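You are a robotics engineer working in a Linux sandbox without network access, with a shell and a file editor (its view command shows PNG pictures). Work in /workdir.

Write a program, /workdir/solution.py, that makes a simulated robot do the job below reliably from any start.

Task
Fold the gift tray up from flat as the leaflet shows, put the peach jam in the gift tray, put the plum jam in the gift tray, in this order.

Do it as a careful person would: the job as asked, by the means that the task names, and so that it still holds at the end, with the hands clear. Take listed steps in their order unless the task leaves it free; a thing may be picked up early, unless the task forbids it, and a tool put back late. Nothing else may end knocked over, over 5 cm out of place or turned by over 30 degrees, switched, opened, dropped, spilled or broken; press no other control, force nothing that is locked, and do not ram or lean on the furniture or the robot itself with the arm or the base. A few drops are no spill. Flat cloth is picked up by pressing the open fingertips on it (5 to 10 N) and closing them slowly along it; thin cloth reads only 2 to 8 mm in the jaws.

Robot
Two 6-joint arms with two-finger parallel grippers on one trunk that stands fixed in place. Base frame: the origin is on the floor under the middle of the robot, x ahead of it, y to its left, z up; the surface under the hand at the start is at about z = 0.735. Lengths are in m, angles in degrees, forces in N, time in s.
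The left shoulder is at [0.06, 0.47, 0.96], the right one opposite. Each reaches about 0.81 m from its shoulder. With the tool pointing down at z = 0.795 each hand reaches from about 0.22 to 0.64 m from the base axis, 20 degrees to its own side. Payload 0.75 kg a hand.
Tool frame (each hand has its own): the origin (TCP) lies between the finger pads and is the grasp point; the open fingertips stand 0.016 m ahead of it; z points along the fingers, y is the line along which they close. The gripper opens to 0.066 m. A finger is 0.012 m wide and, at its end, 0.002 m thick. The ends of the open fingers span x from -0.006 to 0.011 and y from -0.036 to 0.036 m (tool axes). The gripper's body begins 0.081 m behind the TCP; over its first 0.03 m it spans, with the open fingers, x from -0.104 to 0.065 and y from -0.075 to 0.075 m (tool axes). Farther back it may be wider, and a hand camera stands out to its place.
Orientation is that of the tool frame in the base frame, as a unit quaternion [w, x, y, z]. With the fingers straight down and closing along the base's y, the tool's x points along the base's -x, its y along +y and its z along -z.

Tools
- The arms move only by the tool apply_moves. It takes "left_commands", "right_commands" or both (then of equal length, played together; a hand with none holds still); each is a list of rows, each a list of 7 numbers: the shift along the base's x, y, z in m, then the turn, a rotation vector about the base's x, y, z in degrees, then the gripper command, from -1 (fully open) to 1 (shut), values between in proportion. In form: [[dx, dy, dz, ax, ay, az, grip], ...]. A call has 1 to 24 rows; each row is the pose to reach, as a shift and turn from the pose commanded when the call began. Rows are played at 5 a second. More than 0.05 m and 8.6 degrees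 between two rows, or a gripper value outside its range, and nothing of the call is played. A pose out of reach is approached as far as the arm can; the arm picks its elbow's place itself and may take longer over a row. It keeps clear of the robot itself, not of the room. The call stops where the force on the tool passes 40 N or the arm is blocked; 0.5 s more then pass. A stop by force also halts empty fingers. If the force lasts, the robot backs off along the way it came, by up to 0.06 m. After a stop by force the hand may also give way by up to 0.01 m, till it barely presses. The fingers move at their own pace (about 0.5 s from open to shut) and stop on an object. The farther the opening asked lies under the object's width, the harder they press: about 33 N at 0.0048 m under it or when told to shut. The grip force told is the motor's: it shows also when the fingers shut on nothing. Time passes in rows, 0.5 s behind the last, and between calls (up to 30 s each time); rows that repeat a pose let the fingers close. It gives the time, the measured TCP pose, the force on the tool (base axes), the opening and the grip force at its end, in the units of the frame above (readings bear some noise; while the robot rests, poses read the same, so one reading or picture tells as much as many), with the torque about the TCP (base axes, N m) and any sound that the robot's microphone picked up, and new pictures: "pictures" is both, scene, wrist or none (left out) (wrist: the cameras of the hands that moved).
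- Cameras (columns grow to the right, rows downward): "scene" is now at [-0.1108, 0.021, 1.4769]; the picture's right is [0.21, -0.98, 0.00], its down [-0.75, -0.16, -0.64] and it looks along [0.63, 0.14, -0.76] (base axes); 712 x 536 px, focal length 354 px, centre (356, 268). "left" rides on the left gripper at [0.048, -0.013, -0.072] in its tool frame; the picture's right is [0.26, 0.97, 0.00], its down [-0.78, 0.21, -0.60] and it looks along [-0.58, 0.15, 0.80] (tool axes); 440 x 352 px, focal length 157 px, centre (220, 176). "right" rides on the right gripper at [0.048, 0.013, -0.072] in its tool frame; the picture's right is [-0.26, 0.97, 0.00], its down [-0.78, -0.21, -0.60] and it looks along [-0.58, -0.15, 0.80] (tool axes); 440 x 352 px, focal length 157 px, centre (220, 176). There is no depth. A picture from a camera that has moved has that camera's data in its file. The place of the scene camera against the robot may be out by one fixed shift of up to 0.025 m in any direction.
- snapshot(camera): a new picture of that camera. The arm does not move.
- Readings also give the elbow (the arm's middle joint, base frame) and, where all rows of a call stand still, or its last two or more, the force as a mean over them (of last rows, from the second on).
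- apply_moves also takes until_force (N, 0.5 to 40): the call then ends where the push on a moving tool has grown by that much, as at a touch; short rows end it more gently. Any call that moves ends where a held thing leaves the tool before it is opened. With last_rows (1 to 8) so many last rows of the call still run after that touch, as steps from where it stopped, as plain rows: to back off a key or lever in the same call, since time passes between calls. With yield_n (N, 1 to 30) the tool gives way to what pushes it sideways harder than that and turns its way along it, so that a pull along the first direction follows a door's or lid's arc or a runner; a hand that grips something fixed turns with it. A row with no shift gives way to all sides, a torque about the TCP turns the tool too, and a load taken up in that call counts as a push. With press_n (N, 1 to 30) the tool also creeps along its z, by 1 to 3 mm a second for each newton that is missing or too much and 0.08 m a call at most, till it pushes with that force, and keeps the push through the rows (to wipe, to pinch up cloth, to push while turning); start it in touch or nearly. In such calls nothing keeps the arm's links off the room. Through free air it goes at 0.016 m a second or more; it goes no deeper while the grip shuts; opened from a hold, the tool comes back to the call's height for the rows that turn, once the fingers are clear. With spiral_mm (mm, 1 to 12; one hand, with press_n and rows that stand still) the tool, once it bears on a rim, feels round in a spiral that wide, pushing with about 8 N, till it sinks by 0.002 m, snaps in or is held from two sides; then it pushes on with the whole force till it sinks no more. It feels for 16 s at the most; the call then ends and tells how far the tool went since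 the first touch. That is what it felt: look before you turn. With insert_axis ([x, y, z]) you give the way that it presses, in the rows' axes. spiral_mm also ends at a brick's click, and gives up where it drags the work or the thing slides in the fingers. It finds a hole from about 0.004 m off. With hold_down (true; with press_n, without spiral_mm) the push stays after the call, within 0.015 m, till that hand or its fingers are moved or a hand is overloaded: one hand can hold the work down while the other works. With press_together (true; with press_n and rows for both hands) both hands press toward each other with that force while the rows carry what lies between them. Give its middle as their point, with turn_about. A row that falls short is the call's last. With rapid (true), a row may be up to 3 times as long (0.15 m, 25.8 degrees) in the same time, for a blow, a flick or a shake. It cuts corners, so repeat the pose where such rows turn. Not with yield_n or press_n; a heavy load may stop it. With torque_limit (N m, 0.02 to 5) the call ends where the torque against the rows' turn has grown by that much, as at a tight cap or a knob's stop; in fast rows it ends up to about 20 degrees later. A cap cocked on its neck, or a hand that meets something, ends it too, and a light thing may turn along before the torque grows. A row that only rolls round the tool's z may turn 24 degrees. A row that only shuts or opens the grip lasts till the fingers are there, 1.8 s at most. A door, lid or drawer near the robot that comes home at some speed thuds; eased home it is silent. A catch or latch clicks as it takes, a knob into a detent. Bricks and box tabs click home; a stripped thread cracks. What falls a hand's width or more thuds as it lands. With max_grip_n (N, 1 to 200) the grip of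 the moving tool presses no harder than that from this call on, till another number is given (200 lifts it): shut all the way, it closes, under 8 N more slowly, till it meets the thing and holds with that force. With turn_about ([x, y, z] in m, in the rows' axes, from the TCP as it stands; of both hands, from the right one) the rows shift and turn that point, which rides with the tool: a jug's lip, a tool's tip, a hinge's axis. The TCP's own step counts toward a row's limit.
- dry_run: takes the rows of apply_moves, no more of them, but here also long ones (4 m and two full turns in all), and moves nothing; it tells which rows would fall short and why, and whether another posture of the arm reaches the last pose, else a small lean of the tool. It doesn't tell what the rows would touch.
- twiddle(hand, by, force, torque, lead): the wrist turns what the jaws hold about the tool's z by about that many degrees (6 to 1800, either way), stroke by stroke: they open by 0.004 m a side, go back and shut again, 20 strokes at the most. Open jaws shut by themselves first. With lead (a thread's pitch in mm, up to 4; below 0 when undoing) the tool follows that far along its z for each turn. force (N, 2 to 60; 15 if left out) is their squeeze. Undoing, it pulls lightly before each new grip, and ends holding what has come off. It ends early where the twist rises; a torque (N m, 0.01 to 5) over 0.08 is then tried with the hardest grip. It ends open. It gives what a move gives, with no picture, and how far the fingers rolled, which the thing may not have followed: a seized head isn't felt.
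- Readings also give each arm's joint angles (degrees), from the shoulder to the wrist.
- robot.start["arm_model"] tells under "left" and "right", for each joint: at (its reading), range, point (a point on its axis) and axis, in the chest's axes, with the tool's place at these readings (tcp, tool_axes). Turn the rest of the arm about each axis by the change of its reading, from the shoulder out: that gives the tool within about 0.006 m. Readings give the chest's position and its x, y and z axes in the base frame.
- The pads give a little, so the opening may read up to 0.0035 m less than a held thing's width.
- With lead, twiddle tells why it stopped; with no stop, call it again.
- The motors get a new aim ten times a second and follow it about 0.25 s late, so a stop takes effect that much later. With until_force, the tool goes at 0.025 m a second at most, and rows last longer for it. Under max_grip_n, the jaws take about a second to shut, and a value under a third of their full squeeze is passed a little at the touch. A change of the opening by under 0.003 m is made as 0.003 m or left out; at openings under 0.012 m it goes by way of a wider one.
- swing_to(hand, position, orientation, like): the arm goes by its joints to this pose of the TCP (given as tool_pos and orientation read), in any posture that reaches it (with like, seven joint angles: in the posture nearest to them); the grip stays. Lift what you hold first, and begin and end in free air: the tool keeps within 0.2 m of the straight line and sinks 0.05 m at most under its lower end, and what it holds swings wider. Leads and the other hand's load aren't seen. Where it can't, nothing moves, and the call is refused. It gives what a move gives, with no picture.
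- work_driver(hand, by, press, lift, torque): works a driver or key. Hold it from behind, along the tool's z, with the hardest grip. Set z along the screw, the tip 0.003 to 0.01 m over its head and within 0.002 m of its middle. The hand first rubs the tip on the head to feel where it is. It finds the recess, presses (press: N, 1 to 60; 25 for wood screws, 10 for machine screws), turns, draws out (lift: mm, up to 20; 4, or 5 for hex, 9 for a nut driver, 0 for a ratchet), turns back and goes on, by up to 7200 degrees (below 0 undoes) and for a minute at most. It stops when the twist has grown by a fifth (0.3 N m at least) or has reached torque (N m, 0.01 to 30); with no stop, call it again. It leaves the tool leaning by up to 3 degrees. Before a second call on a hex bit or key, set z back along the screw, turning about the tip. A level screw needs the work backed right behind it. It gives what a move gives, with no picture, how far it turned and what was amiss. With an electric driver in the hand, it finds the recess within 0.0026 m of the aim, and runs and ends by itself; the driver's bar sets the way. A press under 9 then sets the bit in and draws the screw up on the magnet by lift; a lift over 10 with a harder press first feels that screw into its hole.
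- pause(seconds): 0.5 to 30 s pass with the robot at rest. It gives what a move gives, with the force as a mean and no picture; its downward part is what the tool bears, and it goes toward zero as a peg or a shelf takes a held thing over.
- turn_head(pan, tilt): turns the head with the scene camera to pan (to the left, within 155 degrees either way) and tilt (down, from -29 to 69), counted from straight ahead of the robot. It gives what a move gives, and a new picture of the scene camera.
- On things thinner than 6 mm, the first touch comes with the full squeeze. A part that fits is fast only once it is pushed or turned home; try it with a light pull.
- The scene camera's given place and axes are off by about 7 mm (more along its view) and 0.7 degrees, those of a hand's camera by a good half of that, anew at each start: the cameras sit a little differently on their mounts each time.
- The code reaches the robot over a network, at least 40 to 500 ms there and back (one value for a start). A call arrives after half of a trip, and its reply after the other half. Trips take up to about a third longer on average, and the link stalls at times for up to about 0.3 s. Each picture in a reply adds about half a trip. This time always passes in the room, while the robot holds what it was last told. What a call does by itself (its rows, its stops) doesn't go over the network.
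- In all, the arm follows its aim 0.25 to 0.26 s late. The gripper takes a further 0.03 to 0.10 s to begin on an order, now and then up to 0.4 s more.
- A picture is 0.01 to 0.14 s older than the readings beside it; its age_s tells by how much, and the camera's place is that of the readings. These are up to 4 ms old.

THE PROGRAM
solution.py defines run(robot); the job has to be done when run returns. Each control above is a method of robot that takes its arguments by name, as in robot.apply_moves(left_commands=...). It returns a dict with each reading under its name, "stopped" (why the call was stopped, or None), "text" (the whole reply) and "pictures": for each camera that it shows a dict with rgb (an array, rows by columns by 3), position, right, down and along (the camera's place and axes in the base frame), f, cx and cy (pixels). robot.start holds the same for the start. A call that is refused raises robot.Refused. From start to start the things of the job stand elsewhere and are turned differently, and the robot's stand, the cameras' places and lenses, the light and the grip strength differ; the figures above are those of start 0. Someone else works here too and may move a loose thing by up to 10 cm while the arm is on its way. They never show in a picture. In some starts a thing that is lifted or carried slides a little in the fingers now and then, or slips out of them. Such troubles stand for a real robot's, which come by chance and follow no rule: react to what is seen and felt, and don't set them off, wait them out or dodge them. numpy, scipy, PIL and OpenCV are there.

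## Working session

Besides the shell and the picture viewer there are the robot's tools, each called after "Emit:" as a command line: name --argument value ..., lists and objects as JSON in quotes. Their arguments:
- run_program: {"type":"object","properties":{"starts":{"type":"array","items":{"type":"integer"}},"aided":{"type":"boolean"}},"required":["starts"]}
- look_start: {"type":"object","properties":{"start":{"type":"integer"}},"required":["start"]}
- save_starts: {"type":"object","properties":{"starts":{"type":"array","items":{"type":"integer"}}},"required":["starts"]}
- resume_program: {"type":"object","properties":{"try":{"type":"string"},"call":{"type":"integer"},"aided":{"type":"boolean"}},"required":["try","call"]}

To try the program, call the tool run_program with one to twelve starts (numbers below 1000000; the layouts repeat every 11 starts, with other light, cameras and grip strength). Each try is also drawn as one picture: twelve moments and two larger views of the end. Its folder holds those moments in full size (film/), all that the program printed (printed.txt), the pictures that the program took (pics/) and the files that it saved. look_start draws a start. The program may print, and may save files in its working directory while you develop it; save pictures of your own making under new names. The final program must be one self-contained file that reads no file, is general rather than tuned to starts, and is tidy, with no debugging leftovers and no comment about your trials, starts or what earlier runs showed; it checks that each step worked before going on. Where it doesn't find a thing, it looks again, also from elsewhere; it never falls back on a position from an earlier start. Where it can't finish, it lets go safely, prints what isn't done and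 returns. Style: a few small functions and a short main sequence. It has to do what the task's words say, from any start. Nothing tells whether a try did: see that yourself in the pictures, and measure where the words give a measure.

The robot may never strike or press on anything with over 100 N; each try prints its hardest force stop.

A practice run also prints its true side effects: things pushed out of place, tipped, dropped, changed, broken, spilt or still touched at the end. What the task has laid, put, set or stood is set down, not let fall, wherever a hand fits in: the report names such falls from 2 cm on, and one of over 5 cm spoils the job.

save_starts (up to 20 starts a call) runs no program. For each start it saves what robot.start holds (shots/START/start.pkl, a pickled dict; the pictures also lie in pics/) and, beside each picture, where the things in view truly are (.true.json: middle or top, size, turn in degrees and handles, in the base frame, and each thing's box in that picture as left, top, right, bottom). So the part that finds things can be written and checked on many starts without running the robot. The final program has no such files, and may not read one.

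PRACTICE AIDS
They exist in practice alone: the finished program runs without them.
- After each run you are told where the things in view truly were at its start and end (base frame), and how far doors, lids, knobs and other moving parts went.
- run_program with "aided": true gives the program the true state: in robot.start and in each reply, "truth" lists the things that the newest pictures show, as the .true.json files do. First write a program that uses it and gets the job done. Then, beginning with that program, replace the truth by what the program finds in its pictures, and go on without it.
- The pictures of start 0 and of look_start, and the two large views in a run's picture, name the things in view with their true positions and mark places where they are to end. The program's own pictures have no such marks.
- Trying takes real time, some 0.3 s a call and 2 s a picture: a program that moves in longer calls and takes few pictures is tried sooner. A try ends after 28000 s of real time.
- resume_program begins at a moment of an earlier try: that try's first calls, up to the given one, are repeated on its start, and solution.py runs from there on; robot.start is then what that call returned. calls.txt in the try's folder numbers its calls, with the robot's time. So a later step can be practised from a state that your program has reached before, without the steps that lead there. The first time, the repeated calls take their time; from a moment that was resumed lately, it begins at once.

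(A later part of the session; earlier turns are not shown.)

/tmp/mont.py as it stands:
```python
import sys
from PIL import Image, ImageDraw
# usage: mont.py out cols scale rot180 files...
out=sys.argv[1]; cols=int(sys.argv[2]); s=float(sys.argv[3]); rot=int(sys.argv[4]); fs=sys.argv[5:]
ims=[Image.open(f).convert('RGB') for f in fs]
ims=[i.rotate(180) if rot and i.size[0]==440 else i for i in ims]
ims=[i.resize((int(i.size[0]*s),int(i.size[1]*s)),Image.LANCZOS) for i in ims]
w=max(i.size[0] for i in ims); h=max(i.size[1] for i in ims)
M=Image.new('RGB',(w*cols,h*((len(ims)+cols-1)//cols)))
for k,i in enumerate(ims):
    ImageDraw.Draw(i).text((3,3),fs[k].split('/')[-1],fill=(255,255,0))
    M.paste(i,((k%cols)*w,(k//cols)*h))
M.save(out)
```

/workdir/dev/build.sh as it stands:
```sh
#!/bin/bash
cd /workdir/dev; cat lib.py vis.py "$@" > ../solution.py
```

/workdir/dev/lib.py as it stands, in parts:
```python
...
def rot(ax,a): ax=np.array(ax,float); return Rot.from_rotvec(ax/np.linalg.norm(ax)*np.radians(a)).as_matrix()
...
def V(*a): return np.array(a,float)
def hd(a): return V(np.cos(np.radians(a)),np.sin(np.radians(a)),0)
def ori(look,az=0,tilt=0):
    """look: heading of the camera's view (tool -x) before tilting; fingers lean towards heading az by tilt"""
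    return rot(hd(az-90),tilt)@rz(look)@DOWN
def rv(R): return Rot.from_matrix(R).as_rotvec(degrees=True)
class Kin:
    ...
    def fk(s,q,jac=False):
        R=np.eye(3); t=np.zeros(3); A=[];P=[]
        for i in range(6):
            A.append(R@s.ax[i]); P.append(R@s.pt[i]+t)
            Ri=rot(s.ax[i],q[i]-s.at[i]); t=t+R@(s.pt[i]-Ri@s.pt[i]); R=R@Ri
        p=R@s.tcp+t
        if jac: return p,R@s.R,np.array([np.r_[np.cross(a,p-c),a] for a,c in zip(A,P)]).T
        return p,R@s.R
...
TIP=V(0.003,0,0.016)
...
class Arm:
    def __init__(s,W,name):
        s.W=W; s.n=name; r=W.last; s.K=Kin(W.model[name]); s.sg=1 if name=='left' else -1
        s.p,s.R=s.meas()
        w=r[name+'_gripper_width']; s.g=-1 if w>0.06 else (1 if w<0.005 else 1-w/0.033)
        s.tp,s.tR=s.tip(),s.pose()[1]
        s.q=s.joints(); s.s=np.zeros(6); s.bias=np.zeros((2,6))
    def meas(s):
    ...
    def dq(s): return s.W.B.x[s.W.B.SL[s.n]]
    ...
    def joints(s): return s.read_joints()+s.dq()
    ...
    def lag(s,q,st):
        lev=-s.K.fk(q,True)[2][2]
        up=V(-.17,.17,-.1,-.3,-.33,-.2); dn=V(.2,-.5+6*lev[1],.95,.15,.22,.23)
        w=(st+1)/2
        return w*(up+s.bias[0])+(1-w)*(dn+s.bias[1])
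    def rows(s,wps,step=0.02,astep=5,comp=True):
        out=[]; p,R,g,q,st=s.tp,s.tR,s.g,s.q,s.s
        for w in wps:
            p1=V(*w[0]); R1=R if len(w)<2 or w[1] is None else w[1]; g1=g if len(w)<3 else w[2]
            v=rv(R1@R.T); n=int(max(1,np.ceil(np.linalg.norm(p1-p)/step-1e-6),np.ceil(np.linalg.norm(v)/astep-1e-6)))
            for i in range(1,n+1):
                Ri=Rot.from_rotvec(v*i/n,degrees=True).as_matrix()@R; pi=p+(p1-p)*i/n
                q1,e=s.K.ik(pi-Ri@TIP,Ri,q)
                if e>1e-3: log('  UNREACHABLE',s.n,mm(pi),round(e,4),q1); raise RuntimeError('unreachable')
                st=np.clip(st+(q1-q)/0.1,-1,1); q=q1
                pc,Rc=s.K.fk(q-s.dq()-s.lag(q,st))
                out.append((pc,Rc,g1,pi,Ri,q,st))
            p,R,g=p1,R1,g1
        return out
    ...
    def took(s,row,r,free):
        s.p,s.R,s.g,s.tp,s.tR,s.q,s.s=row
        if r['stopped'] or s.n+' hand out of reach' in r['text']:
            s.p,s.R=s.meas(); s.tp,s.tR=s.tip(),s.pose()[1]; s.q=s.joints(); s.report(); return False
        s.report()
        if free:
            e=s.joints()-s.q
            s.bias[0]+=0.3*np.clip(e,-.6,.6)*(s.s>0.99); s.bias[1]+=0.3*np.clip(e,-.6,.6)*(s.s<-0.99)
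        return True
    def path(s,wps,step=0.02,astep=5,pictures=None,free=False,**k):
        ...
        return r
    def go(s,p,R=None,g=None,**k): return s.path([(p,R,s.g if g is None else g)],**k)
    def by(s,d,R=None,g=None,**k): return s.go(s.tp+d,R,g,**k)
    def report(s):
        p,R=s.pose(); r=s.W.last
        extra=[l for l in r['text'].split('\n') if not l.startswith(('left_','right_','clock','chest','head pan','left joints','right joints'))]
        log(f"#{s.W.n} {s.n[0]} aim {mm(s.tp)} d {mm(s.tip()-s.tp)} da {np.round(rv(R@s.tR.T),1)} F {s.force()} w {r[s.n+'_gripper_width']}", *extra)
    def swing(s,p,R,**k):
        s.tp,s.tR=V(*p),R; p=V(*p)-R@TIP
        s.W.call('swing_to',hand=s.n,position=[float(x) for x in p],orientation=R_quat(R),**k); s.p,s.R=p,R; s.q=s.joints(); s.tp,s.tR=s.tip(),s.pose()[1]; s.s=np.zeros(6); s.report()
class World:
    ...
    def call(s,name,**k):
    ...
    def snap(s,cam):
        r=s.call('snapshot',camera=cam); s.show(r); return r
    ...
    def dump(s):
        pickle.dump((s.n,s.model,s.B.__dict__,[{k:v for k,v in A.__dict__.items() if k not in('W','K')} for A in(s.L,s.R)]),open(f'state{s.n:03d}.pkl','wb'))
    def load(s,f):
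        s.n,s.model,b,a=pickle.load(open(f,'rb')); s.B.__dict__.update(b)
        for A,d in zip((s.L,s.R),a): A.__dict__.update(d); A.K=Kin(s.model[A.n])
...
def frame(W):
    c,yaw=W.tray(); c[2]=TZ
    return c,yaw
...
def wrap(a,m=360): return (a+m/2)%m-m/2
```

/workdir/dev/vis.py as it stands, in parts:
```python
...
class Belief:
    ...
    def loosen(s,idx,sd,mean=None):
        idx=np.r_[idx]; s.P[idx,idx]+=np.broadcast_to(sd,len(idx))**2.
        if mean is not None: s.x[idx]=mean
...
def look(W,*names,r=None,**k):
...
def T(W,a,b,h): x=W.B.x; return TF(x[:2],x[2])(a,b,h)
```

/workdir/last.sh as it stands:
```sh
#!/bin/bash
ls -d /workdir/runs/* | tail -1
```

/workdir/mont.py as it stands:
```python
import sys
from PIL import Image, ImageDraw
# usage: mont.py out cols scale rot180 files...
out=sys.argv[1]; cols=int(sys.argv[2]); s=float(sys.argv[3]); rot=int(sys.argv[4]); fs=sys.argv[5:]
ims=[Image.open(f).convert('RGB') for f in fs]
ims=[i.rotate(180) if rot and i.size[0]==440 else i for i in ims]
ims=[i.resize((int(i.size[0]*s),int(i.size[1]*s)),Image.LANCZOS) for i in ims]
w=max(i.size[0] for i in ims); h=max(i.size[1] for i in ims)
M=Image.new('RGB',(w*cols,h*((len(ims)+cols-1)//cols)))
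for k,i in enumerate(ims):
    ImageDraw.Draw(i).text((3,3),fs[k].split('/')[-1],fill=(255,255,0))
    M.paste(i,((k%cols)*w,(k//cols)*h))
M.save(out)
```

```bash
cd /workdir/dev; python3 - <<'E'
s=open('lib.py').read()
s=s.replace("out=[]; p,R,g,q,st=s.tp,s.tR,s.g,s.q,s.s","out=[]; p,R,g,q,st,F=s.tp,s.tR,s.g,s.q,s.s,s.F")
s=s.replace("g1=g if len(w)<3 else w[2]\n","g1=g if len(w)<3 or w[2] is None else w[2]; F1=V(0,0,0) if len(w)<4 else V(*w[3])\n")
s=s.replace("np.ceil(np.linalg.norm(v)/astep-1e-6)))","np.ceil(np.linalg.norm(v)/astep-1e-6),np.ceil(np.linalg.norm(F1-F)/6)))")
s=s.replace("pc,Rc=s.K.fk(q-s.dq()-s.lag(q,st))\n                out.append((pc,Rc,g1,pi,Ri,q,st))","Fi=F+(F1-F)*i/n; give=GIVE*(s.K.fk(q,True)[2].T@np.r_[Fi,np.cross(Ri@TIP,Fi)])\n                pc,Rc=s.K.fk(q-s.dq()-s.lag(q,st)+give)\n                out.append((pc,Rc,g1,pi,Ri,q,st,Fi))")
s=s.replace("p,R,g=p1,R1,g1","p,R,g,F=p1,R1,g1,F1")
s=s.replace("s.p,s.R,s.g,s.tp,s.tR,s.q,s.s=row","s.p,s.R,s.g,s.tp,s.tR,s.q,s.s,s.F=row")
s=s.replace("s.q=s.joints(); s.s=np.zeros(6); s.bias","s.F=np.zeros(3); s.q=s.joints(); s.s=np.zeros(6); s.bias")
s=s.replace("def go(s,p,R=None,g=None,**k): return s.path([(p,R,s.g if g is None else g)],**k)","def go(s,p,R=None,g=None,F=(0,0,0),**k): return s.path([(p,R,s.g if g is None else g,F)],**k)")
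s=s.replace("JI=[","GIVE=V(.12,.17,.17,1.0,.5,1.0)\nJI=[")
s=s.replace("da {np.round(rv(R@s.tR.T),1)} F","dq {np.round(s.joints()-s.q,1)} F")
s+='''
def grip(w): return float(np.clip(1-w/33,-1,1))
def truth_init(W):
    c,yaw=frame(W); B=W.B; B.x[:3]=c[0],c[1],B.x[2]+wrap(yaw-B.x[2],180); B.loosen(slice(0,3),V(.002,.002,1))
'''
open('lib.py','w').write(s)
E
cat > e6.py <<'E'
def pinch(W,A,u,sv,look_dir,vin,w,tilt,h=3):
    """inner finger's face at v=vin on the floor, jaws w wide, outer finger raised by tilt"""
    yaw=W.B.x[2]; az=yaw+90*sv
    o=ori(yaw+look_dir,az,tilt); e=rot(hd(az-90),tilt)@hd(az)
    return T(W,u,sv*vin,h)+e*w/2000,o,grip(w)
def run(robot):
    W=World(robot); L,R=W.L,W.R; B=W.B
    c,yaw=frame(W); B.x[:3]=c[0],c[1],yaw; B.P[:3,:3]=np.diag(V(.001,.001,.3)**2)
    L.swing([0.33,0.3,0.95],ori(-30))
    R.swing([0.38,-0.08,0.85],ori(yaw+90)); look(W,'right')
    R.go(T(W,40,0,15),ori(yaw+90,50,10),g=0,free=True)
    R.go(T(W,40,0,2),F=(0,0,-8))
    R.go(R.tp+V(-0.04,-0.15,0),F=(0,0,-8)); B.x[:2]+=(-0.04,-0.15)
    R.by(V(0,0,.08),g=-1); W.snap('right'); truth_init(W); look(W,'right')
    p,o,g=pinch(W,R,0,1,180,48,66,-2.6)
    R.go(p+V(0,0,.03),o,g,free=True); look(W,'right')
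    p,o,g=pinch(W,R,0,1,180,48,66,-2.6)
    R.go(p+V(0,0,.008),o,g,free=True)
    R.go(p,o,g,F=(0,0,-10)); B.loosen(slice(0,3),V(.002,.002,1)); look(W,'right')
    W.dump()
    for w,t in ((60,-2.6),(59,3),(58,10),(57,20),(56,30),(55,40)):
        R.go(*pinch(W,R,0,1,180,48,w,t),F=(0,0,-10),astep=3); W.snap('right')
    W.snap('scene')
    R.go(R.tp,g=-1,F=(0,0,-10)); W.snap('right')
    R.by(V(0,0,.06)); W.snap('right')
    W.call('pause',seconds=10); W.snap('right')
E
./build.sh e6.py
```

```text
(no output)
```

Emit:
run_program --starts '[0]' --aided true

```text
start 0: the program ran to its end; ended at 42 s after 33 calls; force stops 0; side effects: none; picture: runs/008_start0/film.png
truly, at the start (base frame, m): gift tray middle [0.42, -0.012, 0.736], turned -66.0 degrees; peach jam middle [0.559, 0.241, 0.782], turned 71.0 degrees; gift tray inside top [0.423, -0.01, 0.738], turned -66.0 degrees; plum jam middle [0.461, 0.292, 0.782], turned 51.0 degrees; gift tray front wall middle [0.344, -0.047, 0.736], turned to -0.0 degrees (shut 90.0, open 0.0); gift tray right front ear middle [0.393, -0.15, 0.736], turned to -0.0 degrees (shut 90.0, open 0.0); gift tray left front ear middle [0.298, 0.058, 0.736], turned to -0.0 degrees (shut 90.0, open 0.0); gift tray right outer wall middle [0.469, -0.121, 0.736], turned to 0.0 degrees (shut 90.0, open 0.0); gift tray left outer wall middle [0.37, 0.097, 0.736], turned to 0.0 degrees (shut 90.0, open 0.0); gift tray right wall top middle [0.482, -0.148, 0.736], turned to -0.0 degrees (shut 90.0, open 0.0); gift tray back wall middle [0.495, 0.022, 0.736], turned to -0.0 degrees (shut 90.0, open 0.0); gift tray left wall top middle [0.358, 0.124, 0.736], turned to -0.0 degrees (shut 90.0, open 0.0);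 gift tray right inner wall middle [0.494, -0.175, 0.736], turned to -0.0 degrees (shut 90.0, open 0.0); gift tray right back ear middle [0.542, -0.083, 0.736], turned to -0.0 degrees (shut 90.0, open 0.0); gift tray left back ear middle [0.447, 0.126, 0.736], turned to 0.0 degrees (shut 90.0, open 0.0); gift tray left inner wall middle [0.345, 0.151, 0.736], turned to -0.0 degrees (shut 90.0, open 0.0)
truly, at the end (base frame, m): gift tray middle [0.387, -0.158, 0.736], turned -69.0 degrees; peach jam middle [0.559, 0.241, 0.782], turned 71.0 degrees; gift tray inside top [0.39, -0.157, 0.738], turned -69.0 degrees; plum jam middle [0.461, 0.292, 0.782], turned 51.0 degrees; gift tray back wall middle [0.464, -0.128, 0.737], turned to 0.7 degrees (shut 90.0, open 0.0); gift tray left back ear middle [0.422, -0.022, 0.737], turned to 0.1 degrees (shut 90.0, open 0.0); gift tray right back ear middle [0.504, -0.236, 0.737], turned to 0.0 degrees (shut 90.0, open 0.0); gift tray left outer wall middle [0.344, -0.046, 0.737], turned to 0.1 degrees (shut 90.0, open 0.0); gift tray right outer wall middle [0.429, -0.27, 0.737], turned to 0.1 degrees (shut 90.0, open 0.0); gift tray front wall middle [0.309, -0.188, 0.737], turned to 0.2 degrees (shut 90.0, open 0.0); gift tray left wall top middle [0.333, -0.018, 0.737], turned to -0.1 degrees (shut 90.0, open 0.0); gift tray right wall top middle [0.44, -0.298, 0.737], turned to 0.1 degrees (shut 90.0, open 0.0); gift tray left front ear middle [0.269, -0.08, 0.737], turned to 0.0 degrees (shut 90.0, open 0.0); gift tray left inner wall middle [0.323, 0.009, 0.737], turned to -0.0 degrees (shut 90.0, open 0.0); gift tray right front ear middle [0.351, -0.294, 0.737], turned to 0.2 degrees (shut 90.0, open 0.0); gift tray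 right inner wall middle [0.451, -0.325, 0.737], turned to 0.0 degrees (shut 90.0, open 0.0)
truly, parts that move: gift tray front wall turns from 90 (shut) to 0 (open) degrees: -0 at the start, -0 to 0.2 on the way, 0.2 at the end; gift tray right front ear turns from 90 (shut) to 0 (open) degrees: -0 at the start, -0 to 0.2 on the way, 0.2 at the end; gift tray left front ear turns from 90 (shut) to 0 (open) degrees: -0 at the start, -0 to -0 on the way, 0 at the end; gift tray right outer wall turns from 90 (shut) to 0 (open) degrees: 0 at the start, 0 to 0.2 on the way, 0.1 at the end; gift tray left outer wall turns from 90 (shut) to 0 (open) degrees: 0 at the start, 0 to 0.1 on the way, 0.1 at the end; gift tray right wall top turns from 90 (shut) to 0 (open) degrees: -0 at the start, -0 to 0.1 on the way, 0.1 at the end; gift tray back wall turns from 90 (shut) to 0 (open) degrees: -0 at the start, -0 to 0.7 on the way, 0.7 at the end; gift tray left wall top turns from 90 (shut) to 0 (open) degrees: -0 at the start, -0.1 to -0 on the way, -0.1 at the end
```

```bash
cd $(/workdir/last.sh); pwd; cut -c1-200 dbg.txt | sed -E 's/ [a-z]{2,3}:-?0(\.[0-9])?\b//g'; tail -1 calls.txt; python3 /workdir/mont.py /tmp/v/a.png 4 1 1 $(ls p*right.png | tail -12)
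```

```text
/workdir/runs/008_start0
#1 l aim [330.8 301.4 940.9] d [0. 0. 0.] dq [0. 0. 0. 0. 0. 0.] F [ 9.2 -5.2  1.1] w 0.066
#2 r aim [379.  -79.6 849. ] d [0. 0. 0.] dq [0. 0. 0. 0. 0. 0.] F [1.9 2.6 4.4] w 0.066
   mount right [1.7 1.  0.7] [-0.1784  0.0252  0.239 ] 1.0
   LOOK ('right',) 220 289 [419.8 -12. ] -66.0  [-0.4 -0.  -0.1  0.1  1.6  2.9]
   TRUTH [0.42, -0.012, 0.736] -66.0 0
      tip in tray right [ 50.5 -68.  115.1]
#4 r aim [436.1 -48.5 750. ] d [-0.4 -0.6 -1.3] dq [-0.1  0.2 -0.2  0.3  0.3  0. ] F [-11.3 -11.5   4. ] w 0.0328
#5 r aim [436.1 -48.5 737. ] d [ 1.4 -0.   3.1] dq [-0.1 -0.3 -0.2  0.1  0.3  0.1] F [-13.3 -12.7  14.4] w 0.0332
#6 r aim [ 396.1 -198.5  737. ] d [2.5 4.7 3.9] dq [ 0.1 -0.2 -0.6  0.6  0.2 -0.7] F [ 9.9 10.   1.1] w 0.0324
#7 r aim [ 396.1 -198.5  817. ] d [-0.2 -0.5 -1.9] dq [-0.1  0.4 -0.3  0.   0.3 -0.2] F [-2.4 -1.4 -6.2] w 0.0656
   TRUTH [0.391, -0.155, 0.736] -69.0 0
   LOOK ('right',) 165 210 [ 389.6 -156.1] -69.2  [-0.4  0.1 -0.2  0.1  1.7  3. ]
   TRUTH [0.391, -0.155, 0.736] -69.0 0
      tip in tray right [42.1 -9.5 79.4]
#10 r aim [ 465.3 -127.4  766.5] d [-1.  -0.2 -0.3] dq [ 0.   0.  -0.   0.1  0.2  0.1] F [-13.6 -11.8   1.1] w 0.0656
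   LOOK ('right',) 100 159 [ 389.1 -156.6] -69.1  [-0.4 -0.  -0.2  0.2  1.5  2.7]
   TRUTH [0.391, -0.155, 0.736] -69.0 0
      tip in tray right [-0.6 81.4 32. ]
#12 r aim [ 464.7 -127.8  744.5] d [-0.1 -0.   0.2] dq [ 0.1 -0.1  0.2 -0.2 -0.2 -0.1] F [2.9 2.7 2.9] w 0.0656
#13 r aim [ 464.7 -127.8  736.5] d [-1.4 -1.2  0.4] dq [ 0.1 -0.3  0.6 -0.3 -0.2 -0. ] F [-10.3  -9.   14.4] w 0.0652
   LOOK ('right',) 103 148 [ 388.5 -156.9] -69.1  [-0.4 -0.  -0.2  0.2  1.7  2.7]
   TRUTH [0.391, -0.155, 0.736] -69.0 0
      tip in tray right [ 0.7 79.3  2.3]
#15 r aim [ 461.4 -129.1  736.6] d [1.9 0.1 0.6] dq [-0.  -0.1  0.1 -0.3 -0.5 -0. ] F [15.3 12.9  1.1] w 0.06
   TRUTH [0.391, -0.156, 0.736] -69.0 0
#17 r aim [ 460.9 -129.3  739.5] d [ 0.9 -0.5  0.5] dq [-0.2 -0.  -0.1  0.2  0.1 -0.3] F [14.3 10.5  0.6] w 0.0596
   TRUTH [0.39, -0.156, 0.736] -69.0 0
#19 r aim [ 460.1 -129.6  743. ] d [ 0.9 -0.2  0.9] dq [-0.1  0.  -0.2  0.3  0.3 -0.2] F [12.2  8.9  1.1] w 0.0596
   TRUTH [0.389, -0.156, 0.736] -69.0 0
#21 r aim [ 458.4 -130.3  747.7] d [ 0.2 -0.4  1.2] dq [-0.1 -0.  -0.4  0.6  0.7 -0.4] F [11.6  8.3  0.2] w 0.056
   TRUTH [0.39, -0.156, 0.736] -69.0 0
#23 r aim [ 456.1 -131.2  752. ] d [ 0.  -0.2  2.1] dq [ 0.  -0.3 -0.   0.6  0.4 -0. ] F [6.8 7.9 0.7] w 0.056
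   TRUTH [0.39, -0.156, 0.736] -69.0 0
#25 r aim [ 453.1 -132.3  755.7] d [-1.2  0.1  2. ] dq [ 0.  -0.4  0.3  0.5 -0.2  0.3] F [5.8 5.5 0.3] w 0.056
   TRUTH [0.39, -0.156, 0.736] -69.0 0
   TRUTH [0.39, -0.156, 0.736] -69.0 0
#28 r aim [ 453.1 -132.3  755.7] d [-0.1  1.   5. ] dq [ 0.  -0.7  0.3 -0.5 -0.1  0.6] F [5.1 3.6 1.4] w 0.0652
   TRUTH [0.388, -0.157, 0.736] -69.0 0
#30 r aim [ 453.1 -132.3  815.7] d [-1.6  0.  -0.3] dq [ 0.1 -0.1  0.1  0.5  0.1 -0.6] F [ 0.9 -0.9 -5.1] w 0.066
   TRUTH [0.387, -0.158, 0.736] -69.0 0
   TRUTH [0.387, -0.158, 0.736] -69.0 0
33 42.0 s snapshot
```

View /tmp/v/a.png

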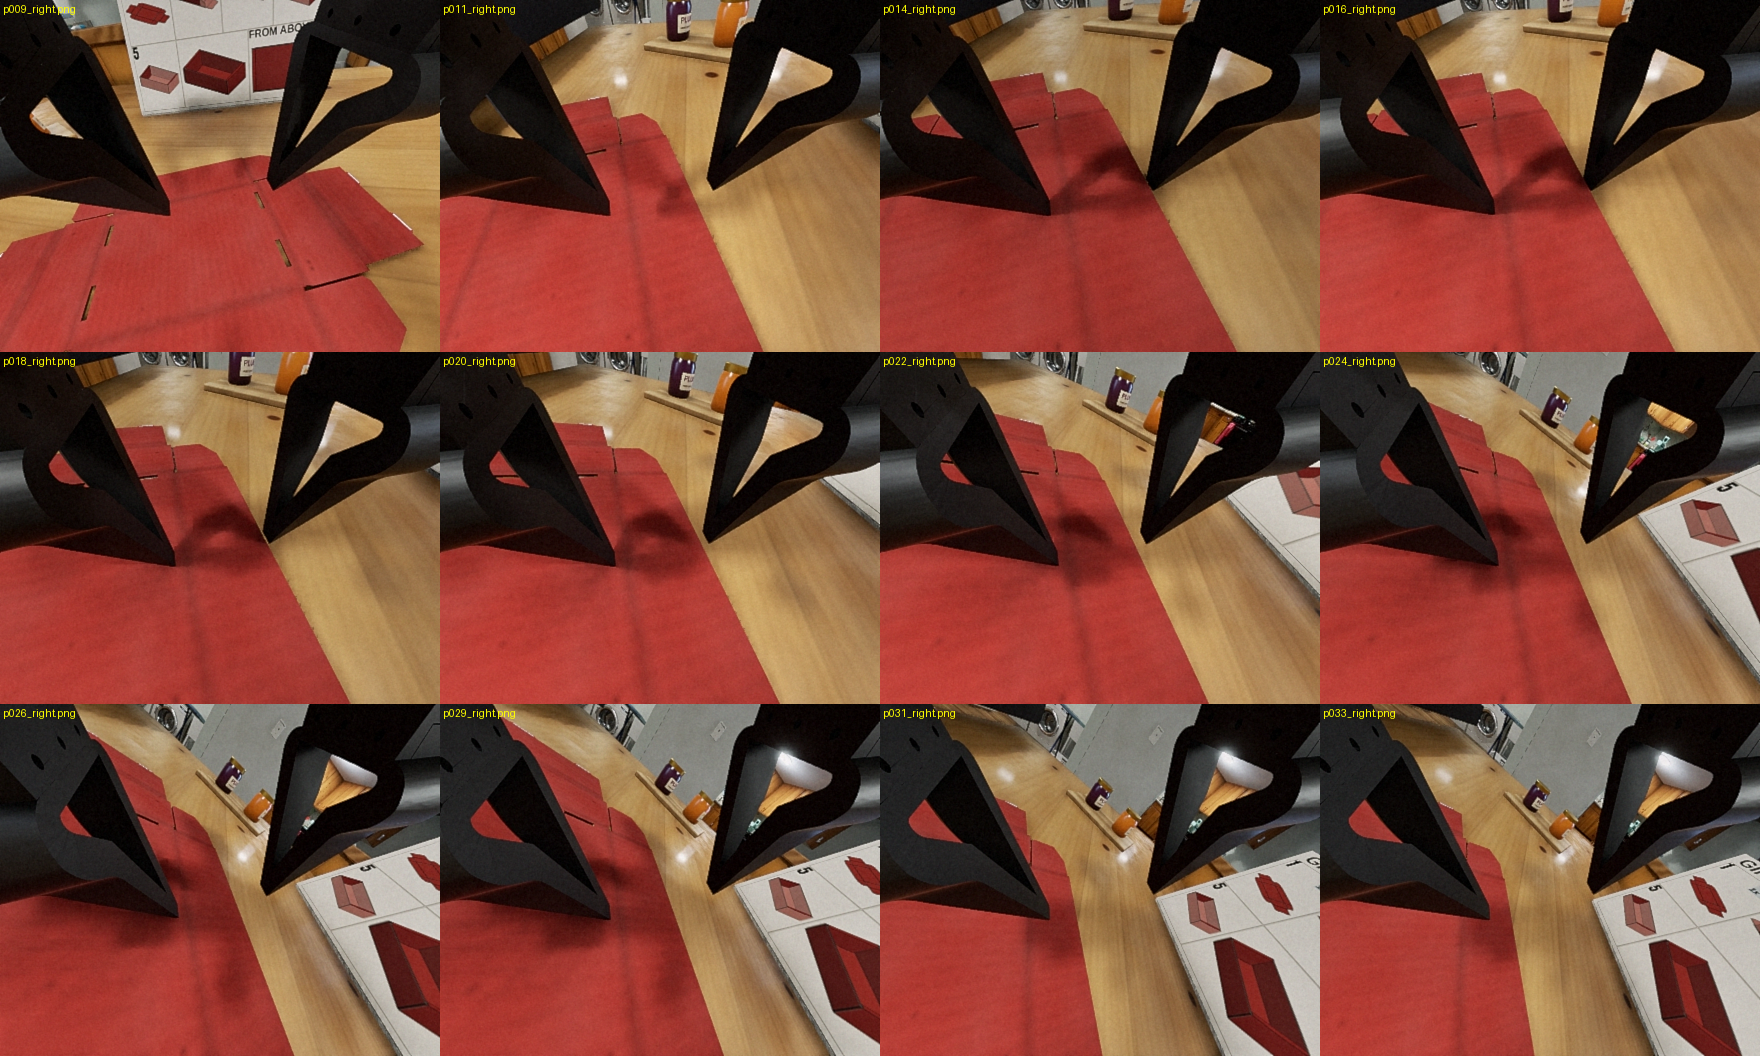

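```bash
cd /workdir/dev; cat > /workdir/d.sh <<'E'
#!/bin/bash
# compact view of the newest run's debug log
cd $(/workdir/last.sh); pwd; cut -c1-${W:-200} dbg.txt | sed -E 's/ [a-z]{2,3}:-?0(\.[0-2])?( |$)/ /g; s/ [a-z]{2,3}:-?0(\.[0-2])?( |$)/ /g; s/ [a-z]{2,3}:-?0(\.[0-2])?( |$)/ /g; s/ [a-z]{2,3}:-?0(\.[0-2])?( |$)/ /g; s/ +/ /g; s/\[ /[/g; s/ \]/]/g' | grep -E "${1:-.}"; tail -1 calls.txt; tail -5 printed.txt
E
chmod +x /workdir/d.sh
cat > e7.py <<'E'
def pinch(W,A,u,sv,look_dir,vin,w,tilt,h=3):
    yaw=W.B.x[2]; az=yaw+90*sv
    o=ori(yaw+look_dir,az,tilt); e=rot(hd(az-90),tilt)@hd(az)
    return T(W,u,sv*vin,h)+e*w/2000,o,grip(w)
def run(robot):
    W=World(robot); L,R=W.L,W.R; B=W.B
    W.load('/workdir/runs/008_start0/state014.pkl')
    F=(0,0,-14)
    p,o,g=pinch(W,R,0,1,180,48,64,-3.5)
    R.go(p,o,F=F)
    R.path([(p,o,1,F)]*6,max_grip_n=5); W.snap('right')
    for w,t in ((63,0),(63,4),(63,10),(62,20),(61,30)):
        R.go(*pinch(W,R,0,1,180,48,w,t)[:2],g=1,F=F,astep=2); W.snap('right')
    R.go(R.tp,g=-1,F=F); W.snap('right')
    R.by(V(0,0,.06)); W.snap('right')
    W.call('pause',seconds=10); W.snap('right')
E
./build.sh e7.py
```

```text
(no output)
```

Emit:
resume_program --try "008_start0" --call 14 --aided true

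```text
start 0: the program ran to its end; ended at 49 s after 19 calls; force stops 0; side effects: none; picture: runs/009_start0/film.png
truly, at the start (base frame, m): gift tray middle [0.42, -0.012, 0.736], turned -66.0 degrees; peach jam middle [0.559, 0.241, 0.782], turned 71.0 degrees; gift tray inside top [0.423, -0.01, 0.738], turned -66.0 degrees; plum jam middle [0.461, 0.292, 0.782], turned 51.0 degrees; gift tray front wall middle [0.344, -0.047, 0.736], turned to -0.0 degrees (shut 90.0, open 0.0); gift tray right front ear middle [0.393, -0.15, 0.736], turned to -0.0 degrees (shut 90.0, open 0.0); gift tray left front ear middle [0.298, 0.058, 0.736], turned to -0.0 degrees (shut 90.0, open 0.0); gift tray right outer wall middle [0.469, -0.121, 0.736], turned to 0.0 degrees (shut 90.0, open 0.0); gift tray left outer wall middle [0.37, 0.097, 0.736], turned to 0.0 degrees (shut 90.0, open 0.0); gift tray right wall top middle [0.482, -0.148, 0.736], turned to -0.0 degrees (shut 90.0, open 0.0); gift tray back wall middle [0.495, 0.022, 0.736], turned to -0.0 degrees (shut 90.0, open 0.0); gift tray left wall top middle [0.358, 0.124, 0.736], turned to -0.0 degrees (shut 90.0, open 0.0); gift tray right inner wall middle [0.494, -0.175, 0.736], turned to -0.0 degrees (shut 90.0, open 0.0); gift tray right back ear middle [0.542, -0.083, 0.736], turned to -0.0 degrees (shut 90.0, open 0.0); gift tray left back ear middle [0.447, 0.126, 0.736], turned to 0.0 degrees (shut 90.0, open 0.0); gift tray left inner wall middle [0.345, 0.151, 0.736], turned to -0.0 degrees (shut 90.0, open 0.0)
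truly, at the end (base frame, m): gift tray middle [0.369, -0.162, 0.736], turned -70.0 degrees; peach jam middle [0.559, 0.241, 0.782], turned 71.0 degrees; gift tray inside top [0.373, -0.161, 0.738], turned -70.0 degrees; plum jam middle [0.461, 0.292, 0.782], turned 51.0 degrees; gift tray back wall middle [0.448, -0.134, 0.737], turned to 0.0 degrees (shut 90.0, open 0.0); gift tray left back ear middle [0.407, -0.026, 0.737], turned to 0.6 degrees (shut 90.0, open 0.0); gift tray right back ear middle [0.485, -0.242, 0.737], turned to 0.4 degrees (shut 90.0, open 0.0); gift tray left outer wall middle [0.329, -0.049, 0.737], turned to 0.2 degrees (shut 90.0, open 0.0); gift tray right outer wall middle [0.41, -0.275, 0.737], turned to 0.2 degrees (shut 90.0, open 0.0); gift tray left wall top middle [0.318, -0.021, 0.737], turned to -0.0 degrees (shut 90.0, open 0.0); gift tray front wall middle [0.291, -0.19, 0.737], turned to 0.2 degrees (shut 90.0, open 0.0); gift tray right wall top middle [0.42, -0.303, 0.737], turned to 0.1 degrees (shut 90.0, open 0.0); gift tray left inner wall middle [0.308, 0.006, 0.737], turned to -0.0 degrees (shut 90.0, open 0.0); gift tray right inner wall middle [0.43, -0.331, 0.737], turned to 0.0 degrees (shut 90.0, open 0.0); gift tray left front ear middle [0.254, -0.082, 0.737], turned to 0.0 degrees (shut 90.0, open 0.0); gift tray right front ear middle [0.331, -0.298, 0.737], turned to 0.2 degrees (shut 90.0, open 0.0)
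truly, parts that move: gift tray front wall turns from 90 (shut) to 0 (open) degrees: -0 at the start, -0 to 0.2 on the way, 0.2 at the end; gift tray right front ear turns from 90 (shut) to 0 (open) degrees: -0 at the start, -0 to 0.2 on the way, 0.2 at the end; gift tray left front ear turns from 90 (shut) to 0 (open) degrees: -0 at the start, -0 to -0 on the way, 0 at the end; gift tray right outer wall turns from 90 (shut) to 0 (open) degrees: 0 at the start, 0 to 0.3 on the way, 0.2 at the end; gift tray left outer wall turns from 90 (shut) to 0 (open) degrees: 0 at the start, 0 to 0.2 on the way, 0.2 at the end; gift tray right wall top turns from 90 (shut) to 0 (open) degrees: -0 at the start, -0 to 0.1 on the way, 0.1 at the end; gift tray back wall turns from 90 (shut) to 0 (open) degrees: -0 at the start, -0 to 6.4 on the way, 0 at the end; gift tray left wall top turns from 90 (shut) to 0 (open) degrees: -0 at the start, -0.1 to -0 on the way, -0 at the end
```

```bash
/workdir/d.sh
```

```text
/workdir/runs/009_start0
#15 r aim [463.2 -128.4 736.] d [-0.2 -0.5 1.2] dq [0.1 -0.4 0.5 -0.3 -0.3 0.1] F [-13.5 -12.4 17.] w 0.0648
#16 r aim [463.2 -128.4 736.] d [4.9 1.1 1.2] dq [-0.2 0.1 -0.5 -0.2 -0.5 -0.4] F [6.3 3.6 13.1] w 0.05
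 TRUTH [0.391, -0.155, 0.736] -69.0 0 
#18 r aim [462.8 -128.6 738.] d [1.3 -0.7 0.5] dq [-0.2 -0.1 0.1 0.1 -0.2 0.1] F [7.2 4.5 3.2] w 0.0456
 TRUTH [0.386, -0.157, 0.736] -70.0 0 bw:2.7 
#20 r aim [462.8 -128.6 740.2] d [0.9 -1. 0.8] dq [-0.2 -0.1 0. 0.1 0.1 -0.1] F [14.6 11.5 3.5] w 0.0452
 TRUTH [0.385, -0.157, 0.736] -70.0 0 bw:6.4 row:0.3 
#22 r aim [462.4 -128.8 743.5] d [-3.3 -1.8 -1.6] dq [0.1 -0.1 0.4 -0. 0.3 0.3] F [4.9 3.1 -0.2] w 0.0288
 TRUTH [0.387, -0.156, 0.736] -69.0 0 rbe:0.3 
#24 r aim [460.6 -129.4 748.6] d [-6. -3.1 -8.8] dq [0. 0.7 0.3 1.2 0.4 -0.9] F [10.3 10. -2.9] w 0.0
 TRUTH [0.39, -0.155, 0.737] -70.0 0 rbe:0.3 
#26 r aim [458.1 -130.4 753.2] d [-6.2 -6.6 -13.] dq [0.1 1.1 0.4 0.7 0.6 -0.1] F [8.2 8.1 -7.6] w 0.0
 TRUTH [0.389, -0.157, 0.736] -70.0 0 rbe:0.3 
#28 r aim [458.1 -130.4 753.2] d [-0.8 -0.9 2.7] dq [-0.1 -0.6 0.4 0.8 -0. -0.7] F [3.5 3.4 2.7] w 0.0644
 TRUTH [0.371, -0.161, 0.737] -70.0 0 lbe:0.6 rbe:0.4 
#30 r aim [458.1 -130.4 813.2] d [-0.3 1.3 -0.1] dq [0.1 0.2 -0.4 0.9 0.4 -1.2] F [-0.3 -2.4 -6.2] w 0.0656
 TRUTH [0.369, -0.162, 0.736] -70.0 0 lbe:0.6 rbe:0.4 
 TRUTH [0.369, -0.162, 0.736] -70.0 0 lbe:0.6 rbe:0.4 
33 48.8 s snapshot
```

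```bash
cd /workdir/dev; cat > e7.py <<'E'
def pinch(W,A,u,sv,look_dir,vin,w,tilt,h=3):
    yaw=W.B.x[2]; az=yaw+90*sv
    o=ori(yaw+look_dir,az,tilt); e=rot(hd(az-90),tilt)@hd(az)
    return T(W,u,sv*vin,h)+e*w/2000,o,grip(w)
def run(robot):
    W=World(robot); L,R=W.L,W.R; B=W.B
    W.load('/workdir/runs/008_start0/state014.pkl')
    F=(0,0,-18)
    p,o,g=pinch(W,R,0,1,180,47,65,-1.5)
    R.go(p,o,F=F); W.snap('right')
    R.path([(p,o,grip(58),F)]*4,max_grip_n=5); W.snap('right')
    for w,t in ((63,4),(63,10),(62,20),(61,30),(60,45)):
        R.go(*pinch(W,R,0,1,180,47,w,t)[:2],g=grip(w-7),F=F,astep=2); W.snap('right')
    R.go(R.tp,g=-1,F=F); W.snap('right')
    R.by(V(0,0,.06)); W.snap('right')
    W.call('pause',seconds=10); W.snap('right')
E
./build.sh e7.py
```

```text
(no output)
```

Emit:
resume_program --try "008_start0" --call 14 --aided true

```text
start 0: the program ran to its end; ended at 45 s after 20 calls; force stops 0; side effects: none; picture: runs/010_start0/film.png
truly, at the start (base frame, m): gift tray middle [0.42, -0.012, 0.736], turned -66.0 degrees; peach jam middle [0.559, 0.241, 0.782], turned 71.0 degrees; gift tray inside top [0.423, -0.01, 0.738], turned -66.0 degrees; plum jam middle [0.461, 0.292, 0.782], turned 51.0 degrees; gift tray front wall middle [0.344, -0.047, 0.736], turned to -0.0 degrees (shut 90.0, open 0.0); gift tray right front ear middle [0.393, -0.15, 0.736], turned to -0.0 degrees (shut 90.0, open 0.0); gift tray left front ear middle [0.298, 0.058, 0.736], turned to -0.0 degrees (shut 90.0, open 0.0); gift tray right outer wall middle [0.469, -0.121, 0.736], turned to 0.0 degrees (shut 90.0, open 0.0); gift tray left outer wall middle [0.37, 0.097, 0.736], turned to 0.0 degrees (shut 90.0, open 0.0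); gift tray right wall top middle [0.482, -0.148, 0.736], turned to -0.0 degrees (shut 90.0, open 0.0); gift tray back wall middle [0.495, 0.022, 0.736], turned to -0.0 degrees (shut 90.0, open 0.0); gift tray left wall top middle [0.358, 0.124, 0.736], turned to -0.0 degrees (shut 90.0, open 0.0); gift tray right inner wall middle [0.494, -0.175, 0.736], turned to -0.0 degrees (shut 90.0, open 0.0); gift tray right back ear middle [0.542, -0.083, 0.736], turned to -0.0 degrees (shut 90.0, open 0.0); gift tray left back ear middle [0.447, 0.126, 0.736], turned to 0.0 degrees (shut 90.0, open 0.0); gift tray left inner wall middle [0.345, 0.151, 0.736], turned to -0.0 degrees (shut 90.0, open 0.0)
truly, at the end (base frame, m): gift tray middle [0.385, -0.159, 0.736], turned -69.0 degrees; peach jam middle [0.559, 0.241, 0.782], turned 71.0 degrees; gift tray inside top [0.389, -0.157, 0.738], turned -69.0 degrees; plum jam middle [0.461, 0.292, 0.782], turned 51.0 degrees; gift tray back wall middle [0.463, -0.129, 0.737], turned to 0.2 degrees (shut 90.0, open 0.0); gift tray left back ear middle [0.421, -0.023, 0.737], turned to 0.0 degrees (shut 90.0, open 0.0); gift tray left outer wall middle [0.343, -0.047, 0.737], turned to 0.2 degrees (shut 90.0, open 0.0); gift tray right outer wall middle [0.428, -0.271, 0.737], turned to 0.2 degrees (shut 90.0, open 0.0); gift tray front wall middle [0.308, -0.188, 0.737], turned to 0.2 degrees (shut 90.0, open 0.0); gift tray left wall top middle [0.332, -0.019, 0.737], turned to -0.1 degrees (shut 90.0, open 0.0); gift tray right wall top middle [0.439, -0.299, 0.737], turned to 0.0 degrees (shut 90.0, open 0.0); gift tray left front ear middle [0.268, -0.081, 0.737], turned to 0.0 degrees (shut 90.0, open 0.0); gift tray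 left inner wall middle [0.321, 0.009, 0.737], turned to -0.0 degrees (shut 90.0, open 0.0); gift tray right front ear middle [0.35, -0.295, 0.737], turned to 0.2 degrees (shut 90.0, open 0.0); gift tray right inner wall middle [0.449, -0.326, 0.737], turned to 0.0 degrees (shut 90.0, open 0.0); small jam board middle [0.51, 0.267, 0.741], turned 63.0 degrees
truly, parts that move: gift tray front wall turns from 90 (shut) to 0 (open) degrees: -0 at the start, -0 to 0.2 on the way, 0.2 at the end; gift tray right front ear turns from 90 (shut) to 0 (open) degrees: -0 at the start, -0 to 0.2 on the way, 0.2 at the end; gift tray left front ear turns from 90 (shut) to 0 (open) degrees: -0 at the start, -0 to -0 on the way, 0 at the end; gift tray right outer wall turns from 90 (shut) to 0 (open) degrees: 0 at the start, 0 to 0.2 on the way, 0.2 at the end; gift tray left outer wall turns from 90 (shut) to 0 (open) degrees: 0 at the start, 0 to 0.4 on the way, 0.2 at the end; gift tray right wall top turns from 90 (shut) to 0 (open) degrees: -0 at the start, -0 to 0.1 on the way, 0 at the end; gift tray back wall turns from 90 (shut) to 0 (open) degrees: -0 at the start, -0 to 13.2 on the way, 0.2 at the end; gift tray left wall top turns from 90 (shut) to 0 (open) degrees: -0 at the start, -0.1 to -0 on the way, -0.1 at the end
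```

```bash
/workdir/d.sh; cd $(/workdir/last.sh); python3 - <<'E'
import pickle
print([(r['last']['right_gripper_force']) for r in pickle.load(open('log.pkl','rb'))])
E
```

```text
/workdir/runs/010_start0
#15 r aim [462.8 -128.6 737.1] d [-0. -0.7 0.3] dq [0. -0.2 0.4 -0.2 -0.3 -0.1] F [14.9 11.2 6.3] w 0.0652
 TRUTH [0.391, -0.155, 0.736] -69.0 0 
#17 r aim [462.8 -128.6 737.1] d [-1. -1. 0.5] dq [0. -0.4 0.7 -0.1 -0.4 -0.2] F [7.6 5.5 5.2] w 0.0608
 TRUTH [0.391, -0.156, 0.736] -69.0 0 bw:0.3 
#19 r aim [461.8 -129. 740.2] d [-0.5 -0.7 0.1] dq [-0.1 -0.2 0.3 0.1 -0.2 -0.2] F [15. 12.1 6.6] w 0.0604
 TRUTH [0.39, -0.156, 0.736] -69.0 0 bw:6.6 low:0.3 
#21 r aim [461.4 -129.1 743.5] d [-0.8 -1.1 0.2] dq [-0.1 -0.2 0.3 0.4 -0. -0.3] F [13. 10.7 4.5] w 0.06
 TRUTH [0.39, -0.156, 0.736] -69.0 0 bw:13.2 low:0.3 
#23 r aim [459.7 -129.8 748.6] d [-2.3 -1.7 -0.2] dq [-0.1 -0.2 0.1 1.2 0.6 -1.1] F [8.1 8.3 6.8] w 0.0548
 TRUTH [0.39, -0.156, 0.736] -69.0 0 low:0.3 
#25 r aim [457.1 -130.8 753.2] d [-2.2 -1. -0.] dq [0.1 -0.2 0.2 0.9 0.5 -0.1] F [6.3 9.1 5.3] w 0.0548
 TRUTH [0.39, -0.156, 0.736] -69.0 0 low:0.3 
#27 r aim [452.3 -132.6 759.2] d [-3.3 -1. -1.9] dq [-0.1 -0.2 0.5 -0.2 -0.9 0.5] F [-0.9 -2.2 17.8] w 0.0528
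 TRUTH [0.39, -0.156, 0.736] -69.0 0 low:0.3 
#29 r aim [452.3 -132.6 759.2] d [-1.1 0.1 1.5] dq [0. -0.4 0.2 0.4 -0.4 -0.6] F [2.5 -2.1 17.4] w 0.0632
 TRUTH [0.39, -0.156, 0.736] -69.0 0 low:0.4 
#31 r aim [452.3 -132.6 819.2] d [-2.2 0.4 -1.5] dq [0.1 0. 0.2 -0.2 -0.2 -0.] F [1.2 4.1 -6.9] w 0.0656
 TRUTH [0.385, -0.159, 0.736] -69.0 0 
 TRUTH [0.385, -0.159, 0.736] -69.0 0 
34 44.7 s snapshot
[0.1, 6.6, 4.7, 3.5, 0.0, 0.0, 0.1, 0.0, 0.1, 0.1]
```

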